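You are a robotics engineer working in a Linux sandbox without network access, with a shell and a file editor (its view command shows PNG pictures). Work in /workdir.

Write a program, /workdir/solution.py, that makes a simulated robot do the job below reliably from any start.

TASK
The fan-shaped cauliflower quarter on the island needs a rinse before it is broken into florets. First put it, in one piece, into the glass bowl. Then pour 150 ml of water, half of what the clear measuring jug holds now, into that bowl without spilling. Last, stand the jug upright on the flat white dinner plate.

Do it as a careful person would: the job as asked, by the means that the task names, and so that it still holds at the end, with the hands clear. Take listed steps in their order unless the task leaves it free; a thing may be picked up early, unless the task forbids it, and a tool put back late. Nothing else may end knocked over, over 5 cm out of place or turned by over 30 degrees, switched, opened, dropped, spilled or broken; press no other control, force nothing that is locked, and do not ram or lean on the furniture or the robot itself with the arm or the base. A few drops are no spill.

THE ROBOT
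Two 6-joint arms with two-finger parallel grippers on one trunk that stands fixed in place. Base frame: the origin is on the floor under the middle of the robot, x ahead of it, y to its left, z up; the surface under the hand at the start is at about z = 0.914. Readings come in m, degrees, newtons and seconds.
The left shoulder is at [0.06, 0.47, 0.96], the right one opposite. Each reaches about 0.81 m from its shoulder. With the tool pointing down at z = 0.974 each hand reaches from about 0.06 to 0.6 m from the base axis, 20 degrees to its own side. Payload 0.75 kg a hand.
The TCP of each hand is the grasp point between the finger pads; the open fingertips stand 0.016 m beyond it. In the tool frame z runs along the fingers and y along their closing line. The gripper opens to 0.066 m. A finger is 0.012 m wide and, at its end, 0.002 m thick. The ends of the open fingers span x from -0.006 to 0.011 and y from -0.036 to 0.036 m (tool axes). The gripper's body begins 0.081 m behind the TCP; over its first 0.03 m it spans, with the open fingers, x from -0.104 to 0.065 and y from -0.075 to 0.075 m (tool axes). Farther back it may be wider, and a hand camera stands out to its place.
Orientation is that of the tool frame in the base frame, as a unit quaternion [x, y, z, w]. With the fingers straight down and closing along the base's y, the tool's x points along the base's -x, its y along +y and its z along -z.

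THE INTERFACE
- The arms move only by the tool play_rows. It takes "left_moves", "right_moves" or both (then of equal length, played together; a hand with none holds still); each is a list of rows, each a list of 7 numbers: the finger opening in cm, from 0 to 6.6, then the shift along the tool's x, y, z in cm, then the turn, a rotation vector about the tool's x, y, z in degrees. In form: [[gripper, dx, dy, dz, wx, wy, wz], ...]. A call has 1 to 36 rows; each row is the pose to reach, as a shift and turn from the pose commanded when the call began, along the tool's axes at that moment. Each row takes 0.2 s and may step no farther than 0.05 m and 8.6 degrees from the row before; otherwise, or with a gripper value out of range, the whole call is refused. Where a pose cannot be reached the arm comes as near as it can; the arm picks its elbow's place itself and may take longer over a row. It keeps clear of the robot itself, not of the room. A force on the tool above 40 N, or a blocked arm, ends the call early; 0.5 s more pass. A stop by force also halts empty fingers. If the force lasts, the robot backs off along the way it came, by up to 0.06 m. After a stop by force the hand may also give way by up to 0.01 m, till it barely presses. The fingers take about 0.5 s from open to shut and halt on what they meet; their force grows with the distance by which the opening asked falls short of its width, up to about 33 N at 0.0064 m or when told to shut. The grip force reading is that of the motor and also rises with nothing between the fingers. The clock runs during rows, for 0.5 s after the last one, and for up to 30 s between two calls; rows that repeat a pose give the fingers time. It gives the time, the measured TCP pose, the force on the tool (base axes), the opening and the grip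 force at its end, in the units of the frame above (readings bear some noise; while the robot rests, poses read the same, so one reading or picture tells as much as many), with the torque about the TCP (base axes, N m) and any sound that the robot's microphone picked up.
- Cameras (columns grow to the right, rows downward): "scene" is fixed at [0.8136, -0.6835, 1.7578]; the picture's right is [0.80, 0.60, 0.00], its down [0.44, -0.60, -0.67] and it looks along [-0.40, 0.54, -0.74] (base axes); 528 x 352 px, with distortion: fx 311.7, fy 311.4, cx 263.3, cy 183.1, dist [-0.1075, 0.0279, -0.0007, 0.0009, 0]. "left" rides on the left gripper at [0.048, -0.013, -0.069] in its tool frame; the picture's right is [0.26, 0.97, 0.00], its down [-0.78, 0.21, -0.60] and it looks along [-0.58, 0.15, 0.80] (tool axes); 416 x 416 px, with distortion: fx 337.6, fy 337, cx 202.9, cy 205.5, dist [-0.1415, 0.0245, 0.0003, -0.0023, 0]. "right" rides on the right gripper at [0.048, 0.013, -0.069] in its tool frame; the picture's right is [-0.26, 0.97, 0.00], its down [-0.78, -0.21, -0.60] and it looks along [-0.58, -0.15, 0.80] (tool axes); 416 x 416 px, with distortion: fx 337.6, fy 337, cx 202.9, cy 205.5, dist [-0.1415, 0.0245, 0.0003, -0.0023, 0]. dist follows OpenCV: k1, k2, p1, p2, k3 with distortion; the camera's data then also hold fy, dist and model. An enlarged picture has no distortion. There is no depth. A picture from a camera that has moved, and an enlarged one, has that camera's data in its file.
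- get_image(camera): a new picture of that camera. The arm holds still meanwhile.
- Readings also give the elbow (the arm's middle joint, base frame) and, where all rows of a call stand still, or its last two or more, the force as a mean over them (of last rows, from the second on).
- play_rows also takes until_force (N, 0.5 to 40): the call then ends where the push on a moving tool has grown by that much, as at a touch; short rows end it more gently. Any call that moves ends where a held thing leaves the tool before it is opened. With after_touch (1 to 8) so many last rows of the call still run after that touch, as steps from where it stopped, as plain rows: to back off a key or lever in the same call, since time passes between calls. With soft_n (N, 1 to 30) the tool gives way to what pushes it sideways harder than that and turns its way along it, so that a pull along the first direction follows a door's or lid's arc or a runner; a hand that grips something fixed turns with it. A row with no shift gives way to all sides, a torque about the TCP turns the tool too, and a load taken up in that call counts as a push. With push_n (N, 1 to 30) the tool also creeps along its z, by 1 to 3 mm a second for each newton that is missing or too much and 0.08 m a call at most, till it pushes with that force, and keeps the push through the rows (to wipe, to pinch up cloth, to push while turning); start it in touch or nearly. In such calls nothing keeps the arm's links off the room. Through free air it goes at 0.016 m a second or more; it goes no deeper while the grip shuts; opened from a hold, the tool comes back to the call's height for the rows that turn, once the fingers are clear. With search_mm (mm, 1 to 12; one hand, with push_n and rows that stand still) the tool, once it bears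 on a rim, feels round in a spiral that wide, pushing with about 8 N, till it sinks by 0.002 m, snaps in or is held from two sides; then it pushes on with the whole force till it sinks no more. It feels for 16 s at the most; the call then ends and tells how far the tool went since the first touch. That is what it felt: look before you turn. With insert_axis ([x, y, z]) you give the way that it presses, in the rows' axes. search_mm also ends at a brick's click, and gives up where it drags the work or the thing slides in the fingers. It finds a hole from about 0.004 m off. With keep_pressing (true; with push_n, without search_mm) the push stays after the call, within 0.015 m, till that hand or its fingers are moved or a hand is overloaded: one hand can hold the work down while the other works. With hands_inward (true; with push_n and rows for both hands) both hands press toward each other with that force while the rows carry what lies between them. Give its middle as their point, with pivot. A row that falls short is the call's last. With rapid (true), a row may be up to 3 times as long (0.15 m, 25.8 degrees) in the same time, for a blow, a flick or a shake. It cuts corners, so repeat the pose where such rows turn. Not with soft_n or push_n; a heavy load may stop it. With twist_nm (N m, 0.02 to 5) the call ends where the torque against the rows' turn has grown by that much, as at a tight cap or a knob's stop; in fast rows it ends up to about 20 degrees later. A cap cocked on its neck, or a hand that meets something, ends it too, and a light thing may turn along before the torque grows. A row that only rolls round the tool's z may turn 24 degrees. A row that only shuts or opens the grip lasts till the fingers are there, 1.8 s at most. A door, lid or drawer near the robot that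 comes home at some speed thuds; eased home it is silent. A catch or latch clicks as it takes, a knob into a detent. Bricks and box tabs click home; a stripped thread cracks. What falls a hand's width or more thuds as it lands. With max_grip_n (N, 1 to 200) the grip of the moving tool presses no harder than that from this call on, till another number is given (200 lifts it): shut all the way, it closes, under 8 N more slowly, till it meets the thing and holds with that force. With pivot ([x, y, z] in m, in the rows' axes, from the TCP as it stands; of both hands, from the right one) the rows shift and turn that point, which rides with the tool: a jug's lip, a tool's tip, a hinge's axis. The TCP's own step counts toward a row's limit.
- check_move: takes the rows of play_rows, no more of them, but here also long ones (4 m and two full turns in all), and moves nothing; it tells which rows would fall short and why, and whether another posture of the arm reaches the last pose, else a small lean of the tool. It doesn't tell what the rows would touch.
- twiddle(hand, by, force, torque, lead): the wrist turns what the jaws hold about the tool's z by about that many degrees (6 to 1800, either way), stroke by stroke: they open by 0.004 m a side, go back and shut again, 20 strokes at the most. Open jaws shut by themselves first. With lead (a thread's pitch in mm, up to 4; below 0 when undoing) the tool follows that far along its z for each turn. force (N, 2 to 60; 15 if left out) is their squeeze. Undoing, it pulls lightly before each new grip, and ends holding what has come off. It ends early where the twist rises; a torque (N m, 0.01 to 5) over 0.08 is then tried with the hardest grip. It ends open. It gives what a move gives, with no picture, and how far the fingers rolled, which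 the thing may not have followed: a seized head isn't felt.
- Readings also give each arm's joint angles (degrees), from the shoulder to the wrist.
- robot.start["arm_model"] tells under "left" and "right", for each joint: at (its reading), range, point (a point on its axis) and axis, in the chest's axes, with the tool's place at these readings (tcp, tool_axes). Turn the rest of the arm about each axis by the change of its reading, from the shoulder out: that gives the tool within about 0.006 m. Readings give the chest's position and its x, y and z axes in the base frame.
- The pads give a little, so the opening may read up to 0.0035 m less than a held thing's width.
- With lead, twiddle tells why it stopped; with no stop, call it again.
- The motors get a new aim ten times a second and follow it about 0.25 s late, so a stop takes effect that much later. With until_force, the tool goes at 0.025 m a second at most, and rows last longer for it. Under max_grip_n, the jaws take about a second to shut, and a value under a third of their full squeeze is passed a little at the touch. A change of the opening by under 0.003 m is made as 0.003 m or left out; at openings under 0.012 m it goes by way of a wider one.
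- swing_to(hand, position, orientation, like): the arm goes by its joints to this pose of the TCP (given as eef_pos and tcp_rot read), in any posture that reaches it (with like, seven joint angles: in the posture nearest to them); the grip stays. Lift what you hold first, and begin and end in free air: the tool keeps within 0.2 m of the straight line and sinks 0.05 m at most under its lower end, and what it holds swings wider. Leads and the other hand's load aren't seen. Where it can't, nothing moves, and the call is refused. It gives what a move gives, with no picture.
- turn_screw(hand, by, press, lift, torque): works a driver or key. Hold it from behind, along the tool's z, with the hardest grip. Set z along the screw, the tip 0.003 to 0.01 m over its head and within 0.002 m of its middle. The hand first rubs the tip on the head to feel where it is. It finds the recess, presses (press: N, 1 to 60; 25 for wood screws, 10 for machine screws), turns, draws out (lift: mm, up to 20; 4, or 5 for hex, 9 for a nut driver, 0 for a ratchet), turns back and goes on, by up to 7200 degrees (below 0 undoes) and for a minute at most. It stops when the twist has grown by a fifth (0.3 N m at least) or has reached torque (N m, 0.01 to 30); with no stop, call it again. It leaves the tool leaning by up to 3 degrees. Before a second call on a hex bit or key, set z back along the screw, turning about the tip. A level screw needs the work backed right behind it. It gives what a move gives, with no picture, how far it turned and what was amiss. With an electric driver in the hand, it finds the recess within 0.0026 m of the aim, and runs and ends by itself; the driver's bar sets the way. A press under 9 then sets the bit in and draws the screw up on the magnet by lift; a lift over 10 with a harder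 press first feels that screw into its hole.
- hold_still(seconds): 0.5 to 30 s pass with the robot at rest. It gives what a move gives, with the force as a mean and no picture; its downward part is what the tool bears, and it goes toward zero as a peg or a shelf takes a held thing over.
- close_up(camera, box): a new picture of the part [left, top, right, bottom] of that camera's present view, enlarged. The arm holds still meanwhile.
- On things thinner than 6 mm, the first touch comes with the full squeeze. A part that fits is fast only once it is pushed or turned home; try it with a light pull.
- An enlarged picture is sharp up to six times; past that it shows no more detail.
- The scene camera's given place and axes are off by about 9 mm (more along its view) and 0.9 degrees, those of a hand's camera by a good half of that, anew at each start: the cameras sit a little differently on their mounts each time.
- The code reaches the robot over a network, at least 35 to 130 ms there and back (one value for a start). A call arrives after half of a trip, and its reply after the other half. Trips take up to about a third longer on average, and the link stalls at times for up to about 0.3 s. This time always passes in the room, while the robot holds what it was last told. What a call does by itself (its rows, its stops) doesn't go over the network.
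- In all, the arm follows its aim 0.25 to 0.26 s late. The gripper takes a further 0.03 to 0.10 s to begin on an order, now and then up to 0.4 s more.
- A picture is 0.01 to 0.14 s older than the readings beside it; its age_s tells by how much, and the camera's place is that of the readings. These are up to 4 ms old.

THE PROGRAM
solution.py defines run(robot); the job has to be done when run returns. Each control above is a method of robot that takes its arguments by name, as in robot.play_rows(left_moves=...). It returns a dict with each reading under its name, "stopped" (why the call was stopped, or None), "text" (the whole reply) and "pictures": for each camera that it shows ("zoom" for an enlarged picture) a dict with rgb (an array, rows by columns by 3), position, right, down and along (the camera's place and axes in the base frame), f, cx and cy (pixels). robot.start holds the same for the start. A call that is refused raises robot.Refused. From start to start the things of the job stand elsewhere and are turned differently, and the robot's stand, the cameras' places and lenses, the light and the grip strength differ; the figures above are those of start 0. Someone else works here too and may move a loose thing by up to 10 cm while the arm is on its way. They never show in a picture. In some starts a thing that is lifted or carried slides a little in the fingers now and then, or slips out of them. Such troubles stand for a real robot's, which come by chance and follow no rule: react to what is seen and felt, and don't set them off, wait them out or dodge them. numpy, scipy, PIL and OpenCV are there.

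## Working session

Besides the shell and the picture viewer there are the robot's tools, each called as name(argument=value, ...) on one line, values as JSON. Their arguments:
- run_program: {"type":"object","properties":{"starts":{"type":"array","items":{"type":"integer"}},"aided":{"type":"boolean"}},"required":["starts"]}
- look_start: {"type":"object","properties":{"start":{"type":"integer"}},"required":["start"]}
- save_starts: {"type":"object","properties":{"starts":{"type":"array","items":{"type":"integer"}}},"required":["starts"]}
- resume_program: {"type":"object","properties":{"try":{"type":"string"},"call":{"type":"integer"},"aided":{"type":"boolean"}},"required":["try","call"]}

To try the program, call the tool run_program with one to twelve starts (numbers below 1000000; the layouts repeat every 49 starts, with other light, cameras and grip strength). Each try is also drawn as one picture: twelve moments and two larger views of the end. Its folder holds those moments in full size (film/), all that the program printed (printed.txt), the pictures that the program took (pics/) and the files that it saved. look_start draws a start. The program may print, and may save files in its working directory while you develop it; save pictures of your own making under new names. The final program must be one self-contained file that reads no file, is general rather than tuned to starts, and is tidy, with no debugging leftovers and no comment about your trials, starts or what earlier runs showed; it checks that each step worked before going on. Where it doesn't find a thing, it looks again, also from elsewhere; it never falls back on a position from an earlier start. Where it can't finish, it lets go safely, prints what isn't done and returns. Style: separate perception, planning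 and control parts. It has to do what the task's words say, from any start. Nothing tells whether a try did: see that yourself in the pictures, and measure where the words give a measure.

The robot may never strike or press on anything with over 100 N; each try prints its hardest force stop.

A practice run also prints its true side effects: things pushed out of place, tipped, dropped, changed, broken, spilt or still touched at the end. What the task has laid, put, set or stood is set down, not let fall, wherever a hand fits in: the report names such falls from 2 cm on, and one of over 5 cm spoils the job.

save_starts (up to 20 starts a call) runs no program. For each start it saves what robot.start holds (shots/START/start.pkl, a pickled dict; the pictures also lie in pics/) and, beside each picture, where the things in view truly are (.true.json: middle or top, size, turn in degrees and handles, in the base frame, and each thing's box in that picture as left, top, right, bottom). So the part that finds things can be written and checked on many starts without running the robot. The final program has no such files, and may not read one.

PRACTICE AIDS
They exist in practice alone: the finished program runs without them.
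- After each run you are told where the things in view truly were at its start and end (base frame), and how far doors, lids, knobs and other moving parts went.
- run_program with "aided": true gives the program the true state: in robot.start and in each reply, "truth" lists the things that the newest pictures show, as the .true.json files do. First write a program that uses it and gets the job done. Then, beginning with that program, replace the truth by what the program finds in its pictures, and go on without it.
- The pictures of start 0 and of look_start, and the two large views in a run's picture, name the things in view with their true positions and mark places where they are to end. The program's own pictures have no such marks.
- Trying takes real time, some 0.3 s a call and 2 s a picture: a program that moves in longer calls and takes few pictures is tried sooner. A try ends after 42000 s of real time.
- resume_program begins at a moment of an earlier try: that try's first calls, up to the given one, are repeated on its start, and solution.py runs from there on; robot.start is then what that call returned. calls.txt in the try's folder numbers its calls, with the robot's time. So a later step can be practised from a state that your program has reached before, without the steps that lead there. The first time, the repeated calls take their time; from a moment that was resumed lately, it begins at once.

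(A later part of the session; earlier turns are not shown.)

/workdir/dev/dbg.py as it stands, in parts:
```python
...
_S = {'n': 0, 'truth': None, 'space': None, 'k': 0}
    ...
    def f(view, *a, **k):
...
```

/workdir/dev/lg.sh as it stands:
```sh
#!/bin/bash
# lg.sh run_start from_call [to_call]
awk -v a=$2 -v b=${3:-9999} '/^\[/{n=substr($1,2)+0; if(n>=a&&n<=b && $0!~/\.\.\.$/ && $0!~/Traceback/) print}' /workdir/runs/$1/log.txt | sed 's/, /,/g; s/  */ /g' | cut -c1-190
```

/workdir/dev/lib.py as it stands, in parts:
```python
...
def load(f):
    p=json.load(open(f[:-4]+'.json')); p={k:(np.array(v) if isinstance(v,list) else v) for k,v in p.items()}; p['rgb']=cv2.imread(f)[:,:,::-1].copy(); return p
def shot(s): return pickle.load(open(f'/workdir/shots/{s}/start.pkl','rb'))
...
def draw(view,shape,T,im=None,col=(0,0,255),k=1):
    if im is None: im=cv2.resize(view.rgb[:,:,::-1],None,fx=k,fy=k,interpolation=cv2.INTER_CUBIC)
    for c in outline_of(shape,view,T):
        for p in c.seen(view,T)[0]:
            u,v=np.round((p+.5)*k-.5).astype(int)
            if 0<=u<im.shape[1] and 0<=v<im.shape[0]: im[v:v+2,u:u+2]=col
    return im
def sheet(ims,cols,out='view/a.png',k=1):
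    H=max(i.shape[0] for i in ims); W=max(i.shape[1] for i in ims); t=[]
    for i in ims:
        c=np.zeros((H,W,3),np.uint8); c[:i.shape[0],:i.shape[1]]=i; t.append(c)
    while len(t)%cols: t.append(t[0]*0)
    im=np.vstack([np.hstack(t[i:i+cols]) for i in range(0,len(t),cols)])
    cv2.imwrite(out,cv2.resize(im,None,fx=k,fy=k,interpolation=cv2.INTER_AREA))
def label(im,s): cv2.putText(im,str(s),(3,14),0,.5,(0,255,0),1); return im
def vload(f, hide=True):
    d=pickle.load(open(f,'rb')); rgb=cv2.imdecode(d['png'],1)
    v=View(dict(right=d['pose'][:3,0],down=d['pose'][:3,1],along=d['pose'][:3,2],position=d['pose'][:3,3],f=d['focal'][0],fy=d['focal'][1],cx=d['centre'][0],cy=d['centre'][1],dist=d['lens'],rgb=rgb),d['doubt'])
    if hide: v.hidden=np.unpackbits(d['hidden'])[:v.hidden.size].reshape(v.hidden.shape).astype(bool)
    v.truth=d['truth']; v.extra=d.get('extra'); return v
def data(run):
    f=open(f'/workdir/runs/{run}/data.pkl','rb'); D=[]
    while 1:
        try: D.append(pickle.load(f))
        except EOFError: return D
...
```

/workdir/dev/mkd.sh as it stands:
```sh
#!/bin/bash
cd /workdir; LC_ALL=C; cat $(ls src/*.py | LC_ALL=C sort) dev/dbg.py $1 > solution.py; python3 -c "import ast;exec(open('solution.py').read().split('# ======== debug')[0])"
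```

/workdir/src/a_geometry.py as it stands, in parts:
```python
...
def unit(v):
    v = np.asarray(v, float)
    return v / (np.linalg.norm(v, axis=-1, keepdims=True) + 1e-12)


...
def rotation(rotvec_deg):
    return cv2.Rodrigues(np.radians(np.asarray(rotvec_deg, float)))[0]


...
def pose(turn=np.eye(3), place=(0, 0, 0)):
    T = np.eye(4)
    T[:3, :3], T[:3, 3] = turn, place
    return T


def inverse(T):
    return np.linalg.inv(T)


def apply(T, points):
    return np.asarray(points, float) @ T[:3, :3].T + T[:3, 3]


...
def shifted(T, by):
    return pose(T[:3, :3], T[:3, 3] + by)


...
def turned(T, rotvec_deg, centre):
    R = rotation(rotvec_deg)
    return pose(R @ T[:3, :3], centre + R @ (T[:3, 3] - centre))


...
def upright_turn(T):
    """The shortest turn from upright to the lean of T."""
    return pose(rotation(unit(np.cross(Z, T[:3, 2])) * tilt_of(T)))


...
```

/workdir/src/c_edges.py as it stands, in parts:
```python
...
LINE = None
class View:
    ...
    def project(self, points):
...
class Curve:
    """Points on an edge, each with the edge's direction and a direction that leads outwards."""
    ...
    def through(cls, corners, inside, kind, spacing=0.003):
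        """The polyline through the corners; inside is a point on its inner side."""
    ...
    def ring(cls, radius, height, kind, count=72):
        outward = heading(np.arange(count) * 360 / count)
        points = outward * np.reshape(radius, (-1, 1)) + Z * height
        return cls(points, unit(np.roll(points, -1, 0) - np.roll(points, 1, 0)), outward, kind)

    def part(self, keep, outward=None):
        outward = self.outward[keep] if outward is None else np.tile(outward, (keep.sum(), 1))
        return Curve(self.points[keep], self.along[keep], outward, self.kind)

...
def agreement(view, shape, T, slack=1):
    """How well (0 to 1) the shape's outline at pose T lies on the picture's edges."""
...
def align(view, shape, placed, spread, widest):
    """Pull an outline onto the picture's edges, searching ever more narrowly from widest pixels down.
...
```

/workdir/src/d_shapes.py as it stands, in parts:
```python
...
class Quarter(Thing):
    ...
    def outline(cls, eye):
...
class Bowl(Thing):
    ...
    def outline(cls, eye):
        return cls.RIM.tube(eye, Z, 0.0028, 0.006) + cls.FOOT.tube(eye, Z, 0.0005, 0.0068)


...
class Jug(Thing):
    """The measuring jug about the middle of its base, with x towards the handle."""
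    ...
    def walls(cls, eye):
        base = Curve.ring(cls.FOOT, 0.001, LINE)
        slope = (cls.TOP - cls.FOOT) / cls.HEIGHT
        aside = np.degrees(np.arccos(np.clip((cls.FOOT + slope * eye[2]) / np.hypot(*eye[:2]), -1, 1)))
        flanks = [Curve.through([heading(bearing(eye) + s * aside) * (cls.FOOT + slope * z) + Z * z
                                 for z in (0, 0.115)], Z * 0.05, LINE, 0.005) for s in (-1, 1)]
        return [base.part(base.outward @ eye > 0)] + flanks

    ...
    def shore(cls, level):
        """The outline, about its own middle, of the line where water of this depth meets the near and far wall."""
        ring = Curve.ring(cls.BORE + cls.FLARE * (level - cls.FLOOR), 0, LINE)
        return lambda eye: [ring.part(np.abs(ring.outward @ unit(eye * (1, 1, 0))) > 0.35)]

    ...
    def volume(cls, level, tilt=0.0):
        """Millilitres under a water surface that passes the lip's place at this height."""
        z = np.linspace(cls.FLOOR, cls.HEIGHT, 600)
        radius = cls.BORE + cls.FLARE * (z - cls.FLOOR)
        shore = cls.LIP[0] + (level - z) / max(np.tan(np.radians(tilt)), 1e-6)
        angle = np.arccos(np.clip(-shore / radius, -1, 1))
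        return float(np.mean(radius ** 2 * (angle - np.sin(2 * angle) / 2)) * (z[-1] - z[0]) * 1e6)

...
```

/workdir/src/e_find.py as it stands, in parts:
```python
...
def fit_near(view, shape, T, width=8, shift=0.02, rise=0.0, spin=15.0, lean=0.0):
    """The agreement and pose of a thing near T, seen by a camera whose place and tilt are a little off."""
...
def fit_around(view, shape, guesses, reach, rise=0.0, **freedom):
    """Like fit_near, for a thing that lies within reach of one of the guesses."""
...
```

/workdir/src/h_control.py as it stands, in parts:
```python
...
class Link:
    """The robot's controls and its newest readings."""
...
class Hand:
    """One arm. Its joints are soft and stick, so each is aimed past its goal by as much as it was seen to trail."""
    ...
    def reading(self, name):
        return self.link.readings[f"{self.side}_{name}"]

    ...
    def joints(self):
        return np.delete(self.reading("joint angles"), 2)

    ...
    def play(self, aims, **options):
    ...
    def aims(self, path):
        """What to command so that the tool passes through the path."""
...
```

```bash
cd /workdir
dev/lg.sh 028_start40 10; echo; dev/lg.sh 028_start24 10 | grep -v "fit "; echo; dev/lg.sh 028_start6 10 ; echo; dev/lg.sh 028_start22 10
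```

```text
[10] fit 010s Bowl 0.68 [0.432,0.103,0.905] yaw 0 tilt 0.2 d [0,0,-9] [0.0,0.2,0.2]
[11] fit 011s Plate 0.85 [0.349,-0.361,0.907] yaw 0 tilt 0.2 d [0,0,-7] [-0.2,-0.0,0.1]
[12] fit 012s Jug 0.70 [0.329,-0.105,0.896] yaw -169 tilt 0.4 d [-1,1,-18] [0.2,0.3,0.4]
[12] plan right handle 195 [0.169,0.033,0.966] yaw -165 tilt 0.0 h 0.07
[15] fit 015r Jug 0.59 [0.343,-0.12,0.915] yaw -165 tilt 0.9 d [14,-15,1] [0.4,-0.8,4.2]
[16] fit 016s Jug 0.61 [0.331,-0.108,0.899] yaw -170 tilt 0.3 d [1,-3,-15] [0.0,0.3,-0.9]
[16] inspect err [2,1] -1 from [-52,-38,-136] 45 ([0.334,-0.128,0.986],-168.0,0,0.914)
[16] plan right handle 195 [0.186,0.016,0.966] yaw -165 tilt 0.0 h 0.07
[20] fit 020r Jug 0.53 [0.351,-0.117,0.928] yaw -165 tilt 2.4 d [3,0,13] [1.3,-0.9,-0.8]
[20] close_in ok t=19 ([0.334,-0.128,0.986],-168.0,0,0.914)
[23] take ok t=25 w=0.0102 g=33.1 err=[1,0,-1] F=8 q=[34.0,-11.0,130.0,74.0,55.0,-110.0] ([0.334,-0.128,0.987],-168.0,0,0.914)
[25] lift ok t=29 w=0.0097 g=33.3 err=[-1,0,1] F=16 q=[35.0,-18.0,122.0,65.0,57.0,-97.0] ([0.333,-0.131,1.06],-171.0,1,0.986)
[29] carry ok t=37 w=0.0097 g=33.2 err=[0,0,0] F=18 q=[78.0,-11.0,119.0,57.0,22.0,-73.0] ([0.172,0.009,1.048],-167.0,1,0.975)
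[30] fit 030s Bowl 0.69 [0.449,0.087,0.905] yaw 0 tilt 0.2 d [0,0,-9] [0.0,0.2,0.0]
[31] fit 031s Bowl 0.69 [0.449,0.086,0.905] yaw 0 tilt 0.2 d [0,0,-9] [0.0,0.2,0.3]
[32] fit 032s Jug 0.76 [0.176,0.028,0.962] yaw -166 tilt 1.6 d [-10,12,-4] [1.7,0.7,-0.9]
[32] REL 032s 0.76 err [-9,21,-14] low seen -13 fk -8 yaw 1 tilt 1.6/1 fk 0.3 chg [-1.8,-0.3,-0.9] held [-0.6,-7.3,-4.5] off [10,-12,14] w 0.0097
[32] level 032s 0.70 41.0 mm 300 ml
[32] left 300
[36] fit 036s Bowl 0.69 [0.449,0.086,0.905] yaw 0 tilt 0.2 d [0,-1,-9] [0.0,0.2,0.3]
[37] fit 037s Bowl 0.69 [0.449,0.086,0.905] yaw 1 tilt 0.2 d [0,0,-9] [0.0,0.2,0.5]
[38] fit 038s Jug 0.63 [0.136,-0.002,1.057] yaw -157 tilt 50.5 d [3,-4,9] [4.7,3.6,1.5]
[38] REL 038s 0.63 err [-3,12,-10] low seen 9 fk 2 yaw 9 tilt 50.5/48 fk 48.1 chg [-2.6,-2.2,5.1] held [-3.6,-9.4,0.4] off [-2,3,6] w 0.0095
[42] still ([0.192,0.016,1.134],-177.0,64,1.018)
[43] fit 043s Bowl 0.69 [0.449,0.086,0.905] yaw 0 tilt 0.2 d [0,0,-9] [0.0,0.2,0.3]
[44] fit 044s Bowl 0.69 [0.449,0.086,0.905] yaw 1 tilt 0.2 d [0,0,-9] [0.0,0.2,0.5]
[45] fit 045s Jug 0.58 [0.134,0.003,1.084] yaw -164 tilt 65.4 d [2,1,1] [-0.4,-1.1,2.4]
[45] REL 045s 0.58 err [-3,13,-9] low seen 19 fk 18 yaw 13 tilt 65.4/64 fk 66.3 chg [2.5,0.9,0.3] held [-1.2,-8.4,0.9] off [-1,-1,4] w 0.0095
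[46] still ([0.192,0.016,1.134],-177.0,64,1.019)
[47] fit 047s Bowl 0.69 [0.449,0.087,0.905] yaw 0 tilt 0.2 d [0,0,-9] [0.0,0.2,0.2]
[48] fit 048s Bowl 0.69 [0.449,0.087,0.905] yaw 0 tilt 0.2 d [0,0,-9] [0.0,0.2,0.2]
[49] fit 049s Jug 0.58 [0.135,0.002,1.086] yaw -162 tilt 65.3 d [0,-1,1] [0.7,0.3,0.6]
[49] REL 049s 0.58 err [-2,12,-7] low seen 20 fk 19 yaw 15 tilt 65.3/64 fk 65.3 chg [0.2,-0.1,0.9] held [-1.0,-8.5,1.9] off [-2,1,3] w 0.0095
[50] still ([0.193,0.017,1.135],-177.0,64,1.019)
[51] fit 051s Bowl 0.69 [0.449,0.087,0.905] yaw 0 tilt 0.2 d [0,0,-9] [0.0,0.2,0.2]
[52] fit 052s Bowl 0.69 [0.449,0.087,0.905] yaw 0 tilt 0.2 d [0,0,-9] [0.0,0.2,0.2]
[53] fit 053s Jug 0.58 [0.134,0.006,1.084] yaw -156 tilt 65.5 d [-1,3,-2] [2.0,0.8,0.3]
[53] REL 053s 0.58 err [-4,14,-10] low seen 18 fk 20 yaw 21 tilt 65.5/64 fk 65.4 chg [-0.6,-0.1,2.1] held [-1.8,-8.6,3.9] off [-3,2,6] w 0.0095
[55] tilt ok t=70 w=0.0095 g=32.8 err=[-1,1,0] F=16 q=[84.0,-11.0,118.0,20.0,14.0,-33.0] ([0.17,0.005,1.05],-174.0,3,0.973)
[56] fit 056s Bowl 0.69 [0.449,0.087,0.905] yaw 0 tilt 0.2 d [0,0,-9] [0.0,0.2,0.2]
[57] fit 057s Bowl 0.69 [0.449,0.087,0.905] yaw 0 tilt 0.2 d [0,0,-9] [0.0,0.2,0.2]
[58] fit 058s Jug 0.77 [0.178,0.02,0.965] yaw -171 tilt 2.9 d [-8,3,-1] [0.4,-2.3,-6.3]
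[58] REL 058s 0.77 err [-10,20,-14] low seen -11 fk -7 yaw 3 tilt 2.9/3 fk 0.5 chg [0.3,2.4,-6.3] held [-1.1,-6.3,-2.4] off [12,-11,11] w 0.0095
[58] level 058s 0.72 30.4 mm 216 ml
[58] left 216
[59] fit 059s Plate 0.85 [0.366,-0.378,0.908] yaw 0 tilt 0.2 d [0,0,-6] [-0.2,-0.0,0.4]
[59] plan right handle None [0.366,-0.378,0.922] yaw 165 tilt 0.0 h 0.07
[64] carry ok t=83 w=0.0095 g=33.3 err=[-1,0,0] F=12 q=[-20.0,-36.0,134.0,60.0,84.0,-103.0] ([0.36,-0.39,1.059],162.0,2,0.983)
[65] > ([0.363,-0.392,1.052],162.0,2,0.976) err [2,0,1]
[66] > ([0.362,-0.392,1.05],162.0,2,0.974) err [1,-1,-1]
[67] fit 067s Plate 0.80 [0.366,-0.378,0.907] yaw 0 tilt 0.2 d [0,0,-7] [-0.2,-0.1,0.0]
[68] fit 068s Plate 0.81 [0.366,-0.378,0.907] yaw 0 tilt 0.3 d [0,0,-7] [-0.3,-0.1,0.4]
[69] fit 069s Jug 0.66 [0.369,-0.389,0.954] yaw 162 tilt 2.5 d [2,-10,-18] [-1.1,2.3,-2.8]
[69] REL 069s 0.66 err [-7,16,-24] low seen -23 fk -3 yaw 0 tilt 2.5/2 fk 0.1 chg [1.7,-2.0,-2.8] held [0.6,-8.3,-5.1] off [5,-7,26] w 0.0095
[70] > ([0.355,-0.382,1.068],161.0,2,0.992) err [-2,0,-1]
[71] > ([0.357,-0.382,1.068],161.0,1,0.993) err [1,0,0]
[72] > ([0.356,-0.382,1.019],161.0,1,0.944) err [1,0,1]
[73] > ([0.35,-0.381,0.997],161.0,4,0.917) err [-3,1,-4]
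[74] > ([0.348,-0.379,0.993],158.0,0,0.92) err [-3,1,-3]
[75] > ([0.348,-0.379,0.993],158.0,0,0.92) err [0,-1,-1]
[76] > ([0.348,-0.379,0.993],158.0,0,0.92) err [0,-2,-1]
[77] > ([0.348,-0.379,0.993],158.0,0,0.92) err [0,0,0]
[77] let_go ok t=102 ([0.348,-0.379,0.993],158.0,0,0.92)
[77] set_down ok t=102 ([0.348,-0.379,0.993],158.0,0,0.92)
[77] step ok t=102 ([0.348,-0.379,0.993],158.0,0,0.92)
[78] fit 078s Jug 0.58 [0.362,-0.384,0.902] yaw 158 tilt 0.3 d [-4,-6,-12] [-0.2,-0.2,-4.5]
[79] fit 079s Plate 0.84 [0.366,-0.378,0.907] yaw 0 tilt 0.2 d [0,0,-7] [-0.2,-0.0,0.3]
[79] done ok t=102 True ([0.348,-0.379,0.993],158.0,0,0.92)
[80] fit 080s Jug 0.57 [0.361,-0.382,0.902] yaw 159 tilt 0.7 d [-1,2,-20] [0.6,0.3,1.3]
[80] level 080s 0.73 25.1 mm 175 ml

[12] plan left handle 195 [0.379,0.191,0.966] yaw -165 tilt 0.0 h 0.07
[16] inspect err [0,-5] 0 from [-3,61,-164] 35 ([0.54,0.022,0.986],-151.0,0,0.914)
[16] plan left handle 225 [0.457,0.052,0.966] yaw -135 tilt 0.0 h 0.07
[19] close_in ok t=20 ([0.54,0.022,0.986],-151.0,0,0.914)
[22] take ok t=26 w=0.0101 g=22.3 err=[1,0,-1] F=12 q=[48.0,24.0,82.0,22.0,17.0,-27.0] ([0.538,0.021,0.987],-150.0,0,0.914)
[25] lift ok t=32 w=0.0101 g=22.1 err=[0,1,1] F=3 q=[49.0,21.0,74.0,8.0,27.0,-14.0] ([0.53,0.027,1.054],-144.0,3,0.976)
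[30] carry ok t=38 w=0.0101 g=22.0 err=[0,0,-1] F=17 q=[63.0,14.0,88.0,-46.0,31.0,50.0] ([0.436,0.046,1.038],-130.0,3,0.96)
[33] REL 033s 0.69 err [-33,17,-30] low seen -28 fk 5 yaw -2 tilt 4.7/3 fk 0.1 chg [2.4,-4.0,2.7] held [4.3,-9.2,3.4] off [43,-4,27] w 0.0101
[33] level 033s 0.72 41.9 mm 308 ml
[33] left 308
[39] REL 039s 0.55 err [-29,19,-32] low seen -8 fk -8 yaw 4 tilt 50.4/47 fk 47.9 chg [-3.4,-2.2,5.1] held [0.6,-11.7,8.1] off [23,-8,27] w 0.0097
[42] still ([0.472,0.067,1.151],-144.0,62,1.04)
[45] REL 045s 0.69 err [-48,20,-47] low seen -25 fk -6 yaw -16 tilt 63.1/62 fk 66.2 chg [0.3,3.2,-9.2] held [1.5,-8.4,-0.9] off [53,-20,46] w 0.0097
[46] still ([0.472,0.067,1.151],-144.0,61,1.04)
[49] REL 049s 0.66 err [-73,28,-73] low seen -49 fk -24 yaw -25 tilt 64.8/61 fk 63.0 chg [1.6,-1.5,-4.0] held [3.4,-9.9,-4.9] off [80,-36,74] w 0.0097
[50] still ([0.472,0.067,1.152],-144.0,61,1.04)
[53] REL 053s 0.65 err [-92,34,-90] low seen -65 fk -49 yaw -29 tilt 65.4/61 fk 64.8 chg [1.8,-0.1,-2.7] held [5.4,-10.0,-7.4] off [101,-45,92] w 0.0097
[54] STOP stopped in row 25 (left hand): the force on the tool passed its limit at 40 N (the readings are from after the stop); the commanded pose is now the measured one
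[55] STOP stopped in row 3 (left hand): the force on the tool passed its limit at 40 N (the readings are from after the stop); the commanded pose is now the measured one
[59] tilt ok t=76 w=0.0099 g=21.9 err=[-1,0,1] F=34 q=[59.0,32.0,42.0,-29.0,57.0,20.0] ([0.51,0.026,1.137],-127.0,6,1.054)
[62] REL 062s 0.46 err [-104,54,-112] low seen -104 fk -87 yaw -32 tilt 4.5/6 fk 0.5 chg [3.5,2.1,-19.1] held [10.7,-7.2,-26.1] off [137,-82,111] w 0.0099
[62] level 062s 0.51 35.0 mm 253 ml
[62] left 253
[63] plan left handle None [0.42,0.088,0.914] yaw -165 tilt 0.0 h 0.07
[66] STOP stopped in row 5 (left hand): the force on the tool passed its limit at 40 N (the readings are from after the stop); the commanded pose is now the measured one
[67] STOP stopped in row 5 (left hand): the force on the tool passed its limit at 40 N (the readings are from after the stop); the commanded pose is now the measured one
[68] STOP stopped in row 5 (left hand): the force on the tool passed its limit at 40 N (the readings are from after the stop); the commanded pose is now the measured one
[69] STOP stopped in row 5 (left hand): the force on the tool passed its limit at 40 N (the readings are from after the stop); the commanded pose is now the measured one
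[70] STOP stopped in row 5 (left hand): the force on the tool passed its limit at 40 N (the readings are from after the stop); the commanded pose is now the measured one
[71] STOP stopped in row 5 (left hand): the force on the tool passed its limit at 40 N (the readings are from after the stop); the commanded pose is now the measured one
[71] carry SETBACK stopped in row 5 (left hand): the force on the tool passed its limit at 40 N (the readings are from after the stop); the
[71] step SETBACK stopped in row 5 (left hand): the force on the tool passed its limit at 40 N (the readings are from after the stop); the
[71] <run_path>.Halt: stopped in row 5 (left hand): the force on the tool passed its limit at 40 N (the readings are from after the stop); the commanded po

[10] fit 010s Bowl 0.72 [0.514,0.165,0.919] yaw 0 tilt 0.3 d [0,0,5] [-0.2,-0.1,0.3]
[11] fit 011s Plate 0.86 [0.466,-0.322,0.919] yaw -0 tilt 0.2 d [0,-1,5] [-0.2,0.1,-0.2]
[12] fit 012s Jug 0.69 [0.523,-0.073,0.916] yaw -168 tilt 0.2 d [0,0,2] [0.2,0.0,-0.0]
[12] plan left handle 210 [0.278,0.029,0.966] yaw -150 tilt 0.0 h 0.07
[15] fit 015l Jug 0.62 [0.52,-0.063,0.903] yaw -169 tilt 2.5 d [-4,11,-11] [2.2,1.2,-0.9]
[16] fit 016s Jug 0.66 [0.521,-0.075,0.914] yaw -168 tilt 0.2 d [-2,-2,0] [0.2,-0.0,-0.3]
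[16] inspect err [7,-1] 2 from [-17,15,-206] 33 ([0.508,-0.071,0.986],-170.0,0,0.914)
[16] plan left handle 210 [0.283,0.035,0.966] yaw -150 tilt 0.0 h 0.07
[19] fit 019l Jug 0.54 [0.516,-0.075,0.915] yaw -171 tilt 2.4 d [-8,-8,5] [-1.1,1.0,-2.2]
[19] close_in ok t=19 ([0.508,-0.071,0.986],-170.0,0,0.914)
[22] take ok t=25 w=0.0099 g=32.0 err=[0,0,0] F=15 q=[51.0,33.0,68.0,44.0,32.0,-52.0] ([0.503,-0.069,0.987],-166.0,0,0.914)
[25] lift ok t=30 w=0.0097 g=32.2 err=[-1,0,1] F=3 q=[52.0,30.0,59.0,30.0,38.0,-40.0] ([0.499,-0.068,1.058],-165.0,3,0.981)
[27] STOP stopped in row 4 (left hand): the force on the tool passed its limit at 40 N (the readings are from after the stop); the commanded pose is now the measured one
[28] STOP stopped in row 4 (left hand): the force on the tool passed its limit at 40 N (the readings are from after the stop); the commanded pose is now the measured one
[29] STOP stopped in row 4 (left hand): the force on the tool passed its limit at 40 N (the readings are from after the stop); the commanded pose is now the measured one
[30] STOP stopped in row 4 (left hand): the force on the tool passed its limit at 40 N (the readings are from after the stop); the commanded pose is now the measured one
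[31] STOP stopped in row 4 (left hand): the force on the tool passed its limit at 40 N (the readings are from after the stop); the commanded pose is now the measured one
[32] STOP stopped in row 4 (left hand): the force on the tool passed its limit at 40 N (the readings are from after the stop); the commanded pose is now the measured one
[32] carry SETBACK stopped in row 4 (left hand): the force on the tool passed its limit at 40 N (the readings are from after the stop); the
[32] step SETBACK stopped in row 4 (left hand): the force on the tool passed its limit at 40 N (the readings are from after the stop); the
[32] <run_path>.Halt: stopped in row 4 (left hand): the force on the tool passed its limit at 40 N (the readings are from after the stop); the commanded po

[10] fit 010s Bowl 0.71 [0.526,0.21,0.919] yaw -0 tilt 0.2 d [0,0,5] [-0.1,-0.1,-0.1]
[11] fit 011s Plate 0.85 [0.474,-0.274,0.922] yaw -0 tilt 0.4 d [0,0,8] [-0.4,0.1,-0.3]
[12] fit 012s Jug 0.70 [0.453,-0.038,0.917] yaw 168 tilt 0.4 d [1,-1,3] [-0.3,-0.2,0.1]
[12] plan left handle 180 [0.254,0.21,0.966] yaw 180 tilt 0.0 h 0.07
[15] fit 015l Jug 0.48 [0.435,-0.052,0.923] yaw 153 tilt 3.3 d [-18,-14,9] [-2.8,1.8,-15.4]
[16] fit 016s Jug 0.71 [0.45,-0.036,0.914] yaw 169 tilt 0.2 d [-2,2,0] [-0.1,-0.1,0.3]
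[16] inspect err [38,11] -2 from [-24,-28,-120] 46 ([0.427,-0.035,0.986],170.0,0,0.914)
[16] plan left handle 225 [0.36,0.027,0.966] yaw -135 tilt 0.0 h 0.07
[19] fit 019l Jug 0.65 [0.453,-0.041,0.936] yaw 153 tilt 3.9 d [-11,14,19] [-1.4,-2.1,-0.1]
[19] close_in ok t=20 ([0.427,-0.035,0.986],170.0,0,0.914)
[27] take SETBACK the fingers missed the jug
[27] step SETBACK the fingers missed the jug
[27] <run_path>.Setback: the fingers missed the jug
```

```bash
cd /workdir; cat > /tmp/b.py <<'E'
exec(open('/workdir/dev/lib.py').read())
for run,a,b in (('028_start6',22,32),('028_start24',63,68),('028_start22',17,27)):
  print(run)
  for d in data(run):
    if a<=d['n']<=b: print(d['n'],d['w'],d['q'].round(1),'F',np.round(d['f']),'M',np.round(d['m'],2),(d['pose'][:3,3]).round(3),'aim',d['aim'][:3,3].round(3), 'stop' if d['stop'] else '')
print([d for d in data('028_start6') if d['n']==27][0]['text'][:700])
ims=[cv2.imread(f'runs/028_start22/{n}.jpg') for n in ('o015l','o019l')]
ims[1]=cv2.resize(ims[1],(416,416)); ims.append(vload('runs/028_start22/v019l.pkl').rgb[:,:,::-1])
sheet(ims,3)
E
python3 /tmp/b.py | cut -c1-220
```

```text
028_start6
22 0.0099 [ 50.6  33.   67.7  44.2  31.5 -51.8] F [-9. 12. -0.] M [-0.36  0.01 -0.02] [ 0.424 -0.088  1.018] aim [ 0.423 -0.09   1.028] 
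23 0.0097 [ 51.6  30.2  58.9  30.8  38.1 -39.5] F [  4.  -4. -13.] M [-0.39  0.28  0.14] [ 0.422 -0.087  1.09 ] aim [ 0.415 -0.081  1.147] 
24 0.0097 [ 51.7  30.3  58.4  30.2  38.3 -39.7] F [-8. 11. -5.] M [ 0.    0.49 -0.06] [ 0.422 -0.088  1.093] aim [ 0.421 -0.088  1.113] 
25 0.0097 [ 51.7  30.4  58.7  30.1  38.1 -39.7] F [ 1. -1.  2.] M [ 0.18  0.62 -0.16] [ 0.422 -0.088  1.089] aim [ 0.421 -0.087  1.103] 
26 0.0097 [ 51.5  30.5  58.9  30.6  38.1 -40.4] F [-0. -0.  2.] M [ 0.19  0.59 -0.15] [ 0.422 -0.087  1.087] aim [ 0.424 -0.086  1.102] 
27 0.0097 [ 52.9  30.2  64.4  28.7  35.6 -36.5] F [-11.  14.  -8.] M [-0.28  0.2   0.13] [ 0.411 -0.086  1.051] aim [ 0.187 -0.014  1.084] stop
28 0.0097 [ 52.8  30.   65.2  29.9  34.8 -39. ] F [-13.  15.  -8.] M [-0.26  0.19  0.11] [ 0.411 -0.085  1.049] aim [ 0.187 -0.014  1.084] stop
29 0.0097 [ 52.8  30.   65.2  29.8  34.7 -38.5] F [-14.  16.  -9.] M [-0.33  0.22  0.22] [ 0.411 -0.086  1.05 ] aim [ 0.187 -0.014  1.084] stop
30 0.0097 [ 53.1  29.8  66.1  29.7  33.8 -39. ] F [-13.  15.  -9.] M [-0.28  0.19  0.15] [ 0.408 -0.086  1.046] aim [ 0.187 -0.014  1.084] stop
31 0.0097 [ 53.   29.7  65.7  29.2  34.2 -38.2] F [-14.  16.  -9.] M [-0.26  0.16  0.15] [ 0.41  -0.086  1.05 ] aim [ 0.187 -0.014  1.084] stop
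32 0.0097 [ 53.3  29.6  66.   28.7  33.3 -37.9] F [-11.  13.  -9.] M [-0.26  0.21  0.16] [ 0.41  -0.087  1.05 ] aim [ 0.187 -0.014  1.084] stop
028_start24
64 0.0099 [ 57.4  40.7  13.6 -23.3  75.4  10.3] F [-1.  2. -6.] M [-0.59 -0.14 -0.06] [ 0.464 -0.019  1.208] aim [ 0.462 -0.015  1.219] 
65 0.0099 [ 57.9  41.   15.3 -22.6  74.8  11. ] F [ 0. -4.  1.] M [0.07 0.44 0.25] [ 0.46  -0.027  1.194] aim [ 0.458 -0.029  1.197] 
66 0.0099 [ 55.1  35.1  33.5 -16.5  65.4   6.8] F [ 5. -7.  4.] M [-0.09  0.21  0.05] [ 0.469 -0.027  1.149] aim [ 0.464 -0.02   1.178] stop
67 0.0099 [ 55.4  35.4  34.2 -16.8  65.1   6.8] F [-15.  22. -18.] M [-0.53 -0.15 -0.09] [ 0.468 -0.03   1.141] aim [ 0.464 -0.02   1.178] stop
68 0.0099 [ 55.6  36.7  31.8 -17.1  66.4   7.1] F [-13.  22. -18.] M [-0.53 -0.11 -0.13] [ 0.469 -0.031  1.142] aim [ 0.464 -0.02   1.178] stop
028_start22
17 0.066 [  28.2   27.4   79.9   65.8   76.1 -101.8] F [-14.   7.   2.] M [ 0.44 -0.25  0.25] [0.416 0.078 1.02 ] aim [0.418 0.077 1.023] 
18 0.066 [  29.3   27.8   79.5   65.8   75.1 -101.2] F [-13.   9.   1.] M [ 0.11  0.11 -0.34] [0.414 0.069 1.018] aim [0.413 0.064 1.023] 
20 0.0281 [  34.    24.    84.1   67.5   71.  -102.3] F [ 17. -10.  -1.] M [ 0.15  0.11 -0.3 ] [0.378 0.046 1.027] aim [0.375 0.045 1.051] 
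21 0.0281 [  33.6   23.7   83.8   66.7   70.8 -102.1] F [ 6. -5. -6.] M [ 0.03  0.03 -0.11] [0.382 0.048 1.03 ] aim [0.382 0.049 1.057] 
22 0.0281 [  33.6   23.5   83.8   67.1   70.8 -102.1] F [ 9. -5. -5.] M [ 0.07  0.01 -0.23] [0.381 0.048 1.033] aim [0.382 0.048 1.059] 
23 0.0281 [ 37.8  25.8  80.7  67.6  67.7 -99.4] F [-14.  12.  -1.] M [ 0.14 -0.02 -0.31] [0.369 0.013 1.03 ] aim [0.37 0.01 1.04] 
24 0.0281 [ 37.8  25.8  80.9  68.   67.4 -99.2] F [ 17. -12.  -2.] M [ 0.12  0.04 -0.26] [0.37  0.013 1.03 ] aim [0.367 0.014 1.055] 
25 0.0281 [ 37.8  25.7  80.7  67.9  67.9 -99.2] F [-1. -1. -8.] M [-0.08 -0.02  0.28] [0.369 0.013 1.032] aim [0.368 0.015 1.06 ] 
26 0.0 [ 37.8  25.7  80.5  67.6  67.9 -99.3] F [ 3. -3. -6.] M [ 0.06 -0.02  0.04] [0.369 0.013 1.033] aim [0.368 0.015 1.06 ] 
27 0.0281 [ 37.8  25.6  80.4  67.6  67.9 -99.3] F [ 4. -4. -6.] M [-0.12 -0.1   0.25] [0.37  0.013 1.034] aim [0.368 0.015 1.06 ] 
time: 32.1
left_eef_pos: [0.4109, -0.086, 1.0509]
left_tcp_rot: [0.531, 0.711, -0.271, 0.374]
left_contact_force: [-11.3, 14.5, -8.5]
left_wrist_torque: [-0.28, 0.2, 0.13]
left_gripper_width: 0.0097
left_grip_force: 32.0
left_joint angles: [52.9, 30.2, 0.0, 64.4, 28.7, 35.6, -36.5]
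left_elbow: [0.1821, 0.3088, 1.189]
right_eef_pos: [0.3006, -0.4697, 1.1582]
right_tcp_rot: [0.001, 1.0, 0.0, -0.004]
right_contact_force: [0.6, -0.1, -0.9]
right_wrist_torque: [0.02, 0.0, 0.01]
right_gripper_width: 0.066
right_grip_force: 0.1
right_joint angles: [0.1, -19.2, 0.0, 90.7, 0.0, 108.9, 0.1]
right_elbow: [0.0181, -0.4701, 1.2632]
left joints allow a turn about the tool's z of: [130.0, -210.0]
chest pos
```

View /workdir/view/a.png

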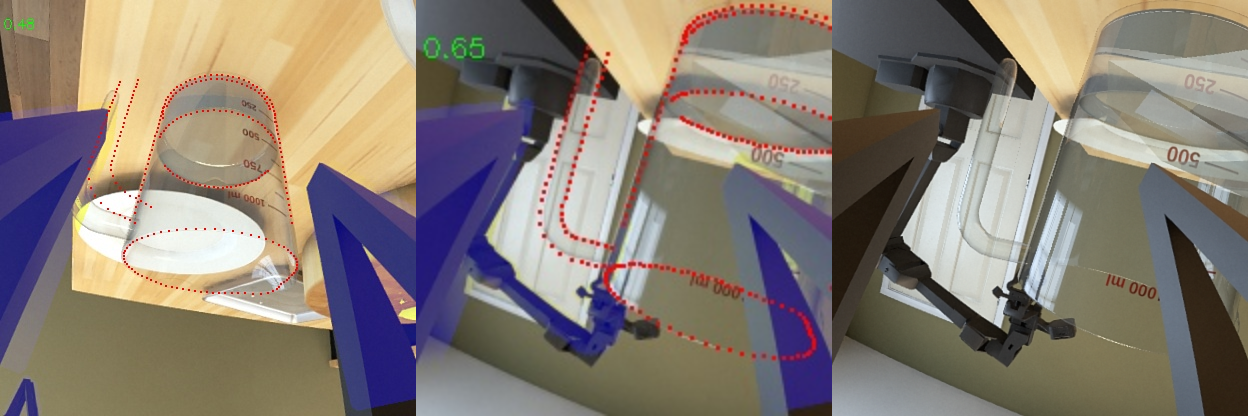

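```bash
cd /workdir; python3 - <<'E'
exec(open('dev/lib.py').read())
st=shot(6); D=data('028_start6'); d=[x for x in D if x['n']==26][0]
open('dev/x5.py','w').write(f'''
_AM={ {k:st[k] for k in ('arm_model','chest position')} !r}
def run(robot):
    link=Link(robot)
    for k,v in _AM.items(): link.readings.setdefault(k,v)
    h=Hand(link,'left'); h.opening=0; h.aim=np.array({d['aim'].tolist()}); h.goal=np.array({d['goal'].tolist()}); h.trail=np.array({d['trail'].tolist()})
    class Sp: holder=h; hands={{'left':h}}
    _S['space']=Sp
    A=h.goal; inward=-unit((A[:3,3]-h.arm.shoulder)*(1,1,0))
    def go(T,step,name):
        path=through([h.goal,T],step,3)[1:]; aims=h.aims(path); h.goal=T
        try:
            h.play(aims); s='ok'
        except Halt as e: s=str(e)[:18]
        print(name,step,s,h.joints.round(),np.round(h.reading('contact_force')))
    for step in (0.002,0.004,0.007,0.014):
        go(shifted(A,inward*.05),step,'in')
        go(A,0.003,'out')
''')
E
dev/mkd.sh dev/x5.py
```

```text
(no output)
```

resume_program(try="028_start6", call=26, aided=true)

```text
start 6: the program ran to its end; ended at 50 s after 8 calls; force stops 3, the hardest at 40 N; side effects: jug is still touched; picture: runs/029_start6/film.png
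truly, at the start (base frame, m): cored cauliflower quarter middle [0.556, 0.331, 0.976], turned -90.0 degrees; glass bowl middle [0.509, 0.165, 0.961], turned -90.0 degrees; measuring jug middle [0.508, -0.071, 0.986], turned -170.0 degrees; dinner plate middle [0.46, -0.32, 0.926], turned -90.0 degrees; cauliflower floret middle [0.53, 0.381, 0.968], turned -90.0 degrees; cauliflower floret middle [0.515, 0.356, 0.947], turned -90.0 degrees; cauliflower floret middle [0.519, 0.316, 0.943], turned -90.0 degrees; cauliflower floret middle [0.56, 0.366, 0.947], turned -90.0 degrees; cauliflower floret middle [0.537, 0.297, 0.954], turned -90.0 degrees; cauliflower floret middle [0.575, 0.329, 0.942], turned -90.0 degrees; cauliflower floret middle [0.585, 0.313, 0.968], turned -90.0 degrees
truly, at the end (base frame, m): cored cauliflower quarter middle [0.556, 0.331, 0.976], turned -90.0 degrees; glass bowl middle [0.509, 0.165, 0.961], turned -90.0 degrees; measuring jug middle [0.499, -0.066, 1.082], turned -164.0 degrees; dinner plate middle [0.46, -0.32, 0.926], turned -90.0 degrees; cauliflower floret middle [0.537, 0.297, 0.954], turned -90.0 degrees
in 0.002 ok [ 51.  19.  77.  37.  32. -48.] [ 16. -20.  -2.]
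out 0.003 ok [ 51.  30.  59.  31.  38. -40.] [-16.  20. -10.]
[3] STOP stopped in row 4 (left hand): the force on the tool passed its limit at 40 N (the readings are from after the stop); the commanded pose is now the measured one
in 0.004 stopped in row 4 ( [ 52.  30.  62.  31.  37. -41.] [-11.  13.  -9.]
out 0.003 ok [ 52.  30.  58.  31.  38. -41.] [-4.  5. -4.]
[5] STOP stopped in row 3 (left hand): the force on the tool passed its limit at 40 N (the readings are from after the stop); the commanded pose is now the measured one
in 0.007 stopped in row 3 ( [ 52.  29.  63.  32.  36. -42.] [-14.  16.  -9.]
out 0.003 ok [ 52.  30.  57.  30.  39. -40.] [-17.  20. -12.]
[7] STOP stopped in row 3 (left hand): the force on the tool passed its limit at 40 N (the readings are from after the stop); the commanded pose is now the measured one
in 0.014 stopped in row 3 ( [ 51.  29.  64.  32.  36. -42.] [-12.  14. -10.]
out 0.003 ok [ 52.  29.  58.  30.  38. -40.] [-16.  20. -12.]
```

```bash
cd /workdir
cat > /tmp/b.py <<'E'
exec(open('/workdir/dev/lib.py').read())
def crop(f,c,h=75,k=3):
    im=vload(f).rgb[:,:,::-1]; u,v=c; return label(cv2.resize(im[v-h:v+h,u-h:u+h],None,fx=k,fy=k,interpolation=cv2.INTER_CUBIC),f[5:8]+f[-9:-4])
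ims=[]
for run,tag in (('028_start40','032s'),('028_start40','058s'),('028_start40','080s'),('027_start3','097s'),('027_start3','125s'),('027_start3','173s')):
    v=vload(f'runs/{run}/v{tag}.pkl'); T=pickle.load(open(f'runs/{run}/f{tag}_1.pkl','rb'))[2][1]
    s,T=fit_around(v,Jug.outline,[T],.05,rise=.02,lean=6,spin=6)
    ims.append(crop(f'runs/{run}/v{tag}.pkl',v.project(apply(T,Z*.015)).astype(int)))
sheet(ims,3)
E
python3 /tmp/b.py
```

```text
(no output)
```

View /workdir/view/a.png

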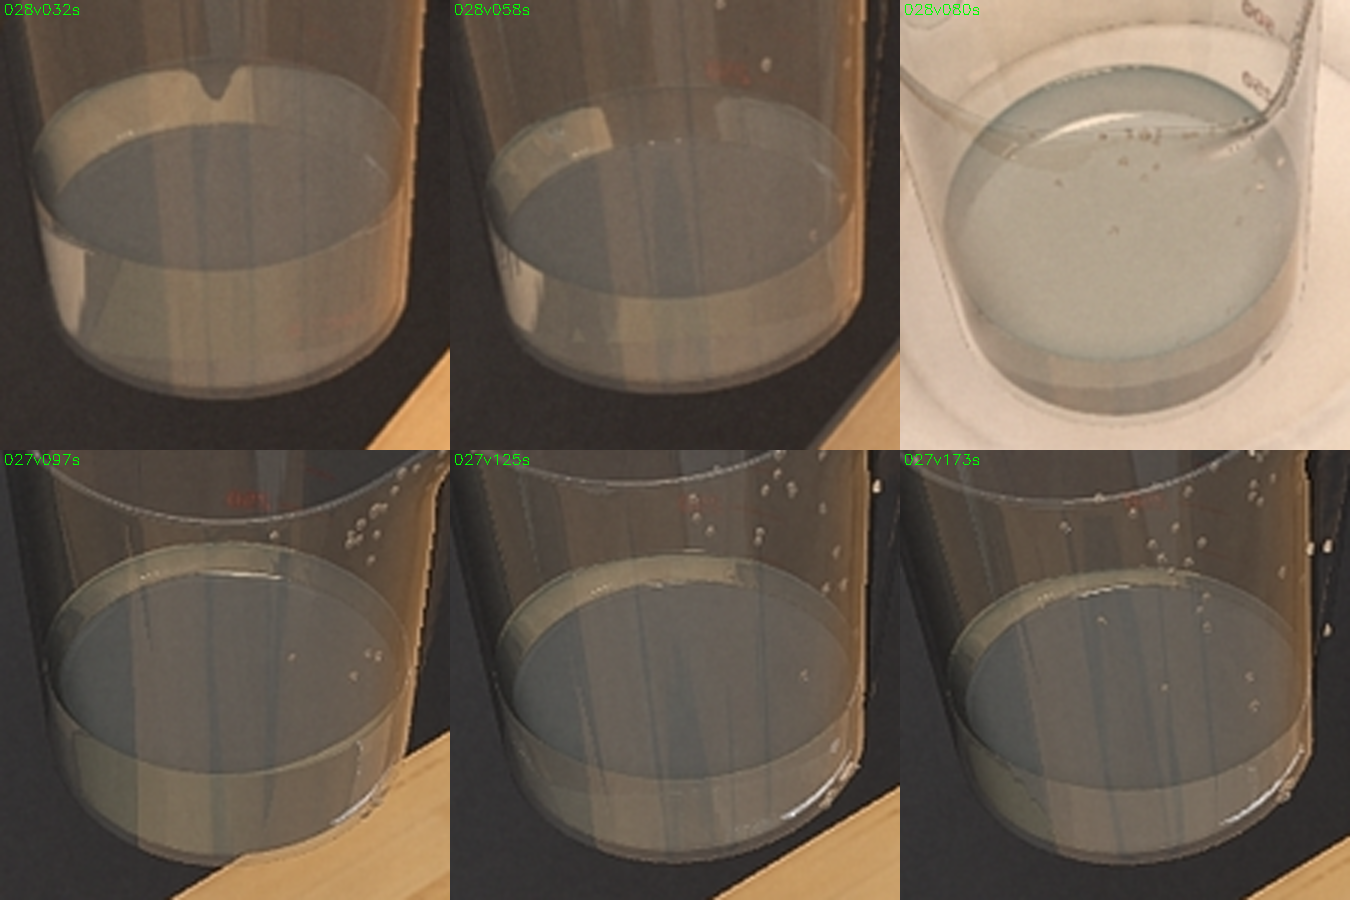

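```bash
cd /workdir; cat > /tmp/b.py <<'E'
exec(open('/workdir/dev/lib.py').read())
import os
FL=Curve.ring(Jug.BORE,Jug.FLOOR,LINE)
def both(eye): return Jug.outline(eye)+[FL.part(FL.outward@unit(eye*(1,1,0))>.35)]
def wl(view,T,low,high):
    level = inverse(upright_turn(T)) @ T
    def surface(height): return Jug.shore(height), pose(level[:3, :3], apply(T, Z * height))
    heights = np.arange(low, high, 0.0005); sc=np.array([agreement(view, *surface(h), slack=2) for h in heights])
    best = heights[np.argmax(sc)]; second=sc[np.abs(heights-best)>.005].max()
    shape, flat = surface(best)
    top = align(view, shape, lambda x: turned(shifted(flat, T[:3, 2] * x[0]), (x[1], x[2], 0), flat[:3, 3]), [0.003, 1, 1], 4)
    floor = align(view, lambda e: both(e)[-1:]+Jug.walls(e)[:1], lambda x: shifted(T, T[:3, 2] * x[0]), [0.001], 2)
    return sc.max(),second, apply(inverse(T), top[:3, 3])[2], apply(inverse(floor), top[:3, 3])[2]
S=[('028_start40',t) for t in('032s','058s','069s','080s')]+[('028_start24',t) for t in('033s','062s')]+[('027_start3',t+'s') for t in '060 066 080 097 112 125 142 154 173'.split()]+[('027_start22',t+'s') for t in '036 042 059 061 075'.split()]
for run,tag in S:
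    v=vload(f'runs/{run}/v{tag}.pkl'); g=pickle.load(open(f'runs/{run}/f{tag}_1.pkl','rb'))[1]
    t=[x for x in v.truth if 'jug' in x['name']][0]; z=t['foot_top_z'][0]+.05*np.sin(np.radians(t['tilt']))
    g=pose(rotation(Z*t['yaw']),g[:3,3]); c=apply(g,Z*.07); 
    v.doubt=(0,1.); o=f'{run} {tag} '
    s,T0=fit_around(v,Jug.outline,[g],.06,rise=.02,lean=6,spin=3)
    for sh in (Jug.outline,both):
        s,T=fit_near(v,sh,T0,6,rise=.03,lean=3,spin=3)
        a,b,l1,l2=wl(v,T,.009,.055)
        o+=f'| {s:.2f} dz {(T[2,3]-z)*1000:4.0f} sc {a:.2f}/{b:.2f} ml {Jug.volume(l1):.0f} {Jug.volume(l2):.0f} '
    print(o)
E
python3 /tmp/b.py
```

```text
028_start40 032s | 0.76 dz  -20 sc 0.75/0.40 ml 278 304 | 0.69 dz  -12 sc 0.80/0.41 ml 302 304 
028_start40 058s | 0.77 dz  -18 sc 0.76/0.40 ml 194 222 | 0.72 dz  -11 sc 0.76/0.41 ml 220 223 
028_start40 069s | 0.66 dz  -31 sc 0.74/0.67 ml 205 203 | 0.62 dz  -30 sc 0.74/0.68 ml 225 227 
028_start40 080s | 0.67 dz  -16 sc 0.76/0.61 ml 185 186 | 0.67 dz  -15 sc 0.77/0.72 ml 207 207 
028_start24 033s | 0.57 dz  -24 sc 0.62/0.59 ml 263 268 | 0.59 dz  -11 sc 0.65/0.62 ml 323 323 
028_start24 062s | 0.49 dz  -85 sc 0.67/0.55 ml 231 238 | 0.49 dz  -78 sc 0.65/0.54 ml 255 251 
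027_start3 060s | 0.73 dz   -6 sc 0.89/0.61 ml 276 295 | 0.71 dz   -2 sc 0.90/0.62 ml 306 310 
027_start3 066s | 0.73 dz   -4 sc 0.90/0.56 ml 280 293 | 0.70 dz   -1 sc 0.92/0.56 ml 302 306 
027_start3 080s | 0.71 dz   -6 sc 0.86/0.68 ml 259 274 | 0.68 dz   -3 sc 0.89/0.69 ml 289 293 
027_start3 097s | 0.75 dz   -4 sc 0.90/0.58 ml 179 192 | 0.71 dz   -3 sc 0.91/0.61 ml 210 214 
027_start3 112s | 0.73 dz   -4 sc 0.85/0.61 ml 166 186 | 0.72 dz   -4 sc 0.87/0.53 ml 203 207 
027_start3 125s | 0.74 dz   -1 sc 0.86/0.49 ml 150 172 | 0.73 dz   -9 sc 0.86/0.50 ml 196 196 
027_start3 142s | 0.74 dz   -1 sc 0.89/0.60 ml 131 151 | 0.72 dz  -10 sc 0.89/0.59 ml 179 181 
027_start3 154s | 0.73 dz    0 sc 0.87/0.60 ml 122 135 | 0.69 dz   -7 sc 0.88/0.64 ml 172 173 
027_start3 173s | 0.70 dz    1 sc 0.87/0.73 ml 109 119 | 0.70 dz  -15 sc 0.86/0.74 ml 170 170 
027_start22 036s | 0.68 dz   -5 sc 0.82/0.48 ml 274 283 | 0.66 dz    0 sc 0.82/0.54 ml 298 304 
027_start22 042s | 0.69 dz   -1 sc 0.81/0.57 ml 280 291 | 0.70 dz    2 sc 0.82/0.57 ml 291 291 
027_start22 059s | 0.67 dz   -7 sc 0.72/0.65 ml 283 295 | 0.68 dz   -7 sc 0.75/0.63 ml 300 300 
027_start22 061s | 0.66 dz   -3 sc 0.73/0.64 ml 276 289 | 0.69 dz   -3 sc 0.76/0.64 ml 297 297 
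027_start22 075s | 0.69 dz   -3 sc 0.75/0.64 ml 270 281 | 0.69 dz    3 sc 0.75/0.66 ml 283 283 
```

```bash
cd /workdir; cat > /tmp/c.py <<'E'
exec(open('/tmp/b.py').read().split("S=[(")[0])
ims=[]
for run,tag in (('028_start24','033s'),('028_start24','062s'),('028_start40','080s')):
    v=vload(f'runs/{run}/v{tag}.pkl'); g=pickle.load(open(f'runs/{run}/f{tag}_1.pkl','rb'))[1]
    t=[x for x in v.truth if 'jug' in x['name']][0]; g=pose(rotation(Z*t['yaw']),g[:3,3]); v.doubt=(0,1.)
    s,T=fit_around(v,both,[g],.06,rise=.03,lean=6,spin=3); a,b,l1,l2=wl(v,T,.009,.055); print(s,a,b,Jug.volume(l1),Jug.volume(l2))
    im=draw(v,both,T,k=2); im=draw(v,Jug.shore(l1),pose((inverse(upright_turn(T))@T)[:3,:3],apply(T,Z*l1)),im,(0,255,0),k=2)
    u,w=(v.project(apply(T,Z*.07))*2).astype(int); w=max(w,250); ims.append(im[w-250:w+270,max(u-220,0):u+220])
sheet(ims,3)
E
python3 /tmp/c.py
```

```text
0.6327474526432518 0.8432611013423501 0.5162238368281612 307.94341701038155 307.94341701038155
0.5212771909716492 0.5868827956063407 0.5541880130767822 242.09015374610533 243.9591610073503
0.6731925236983541 0.7674749919346401 0.6811669894627163 208.5734686614267 208.5734686614267
```

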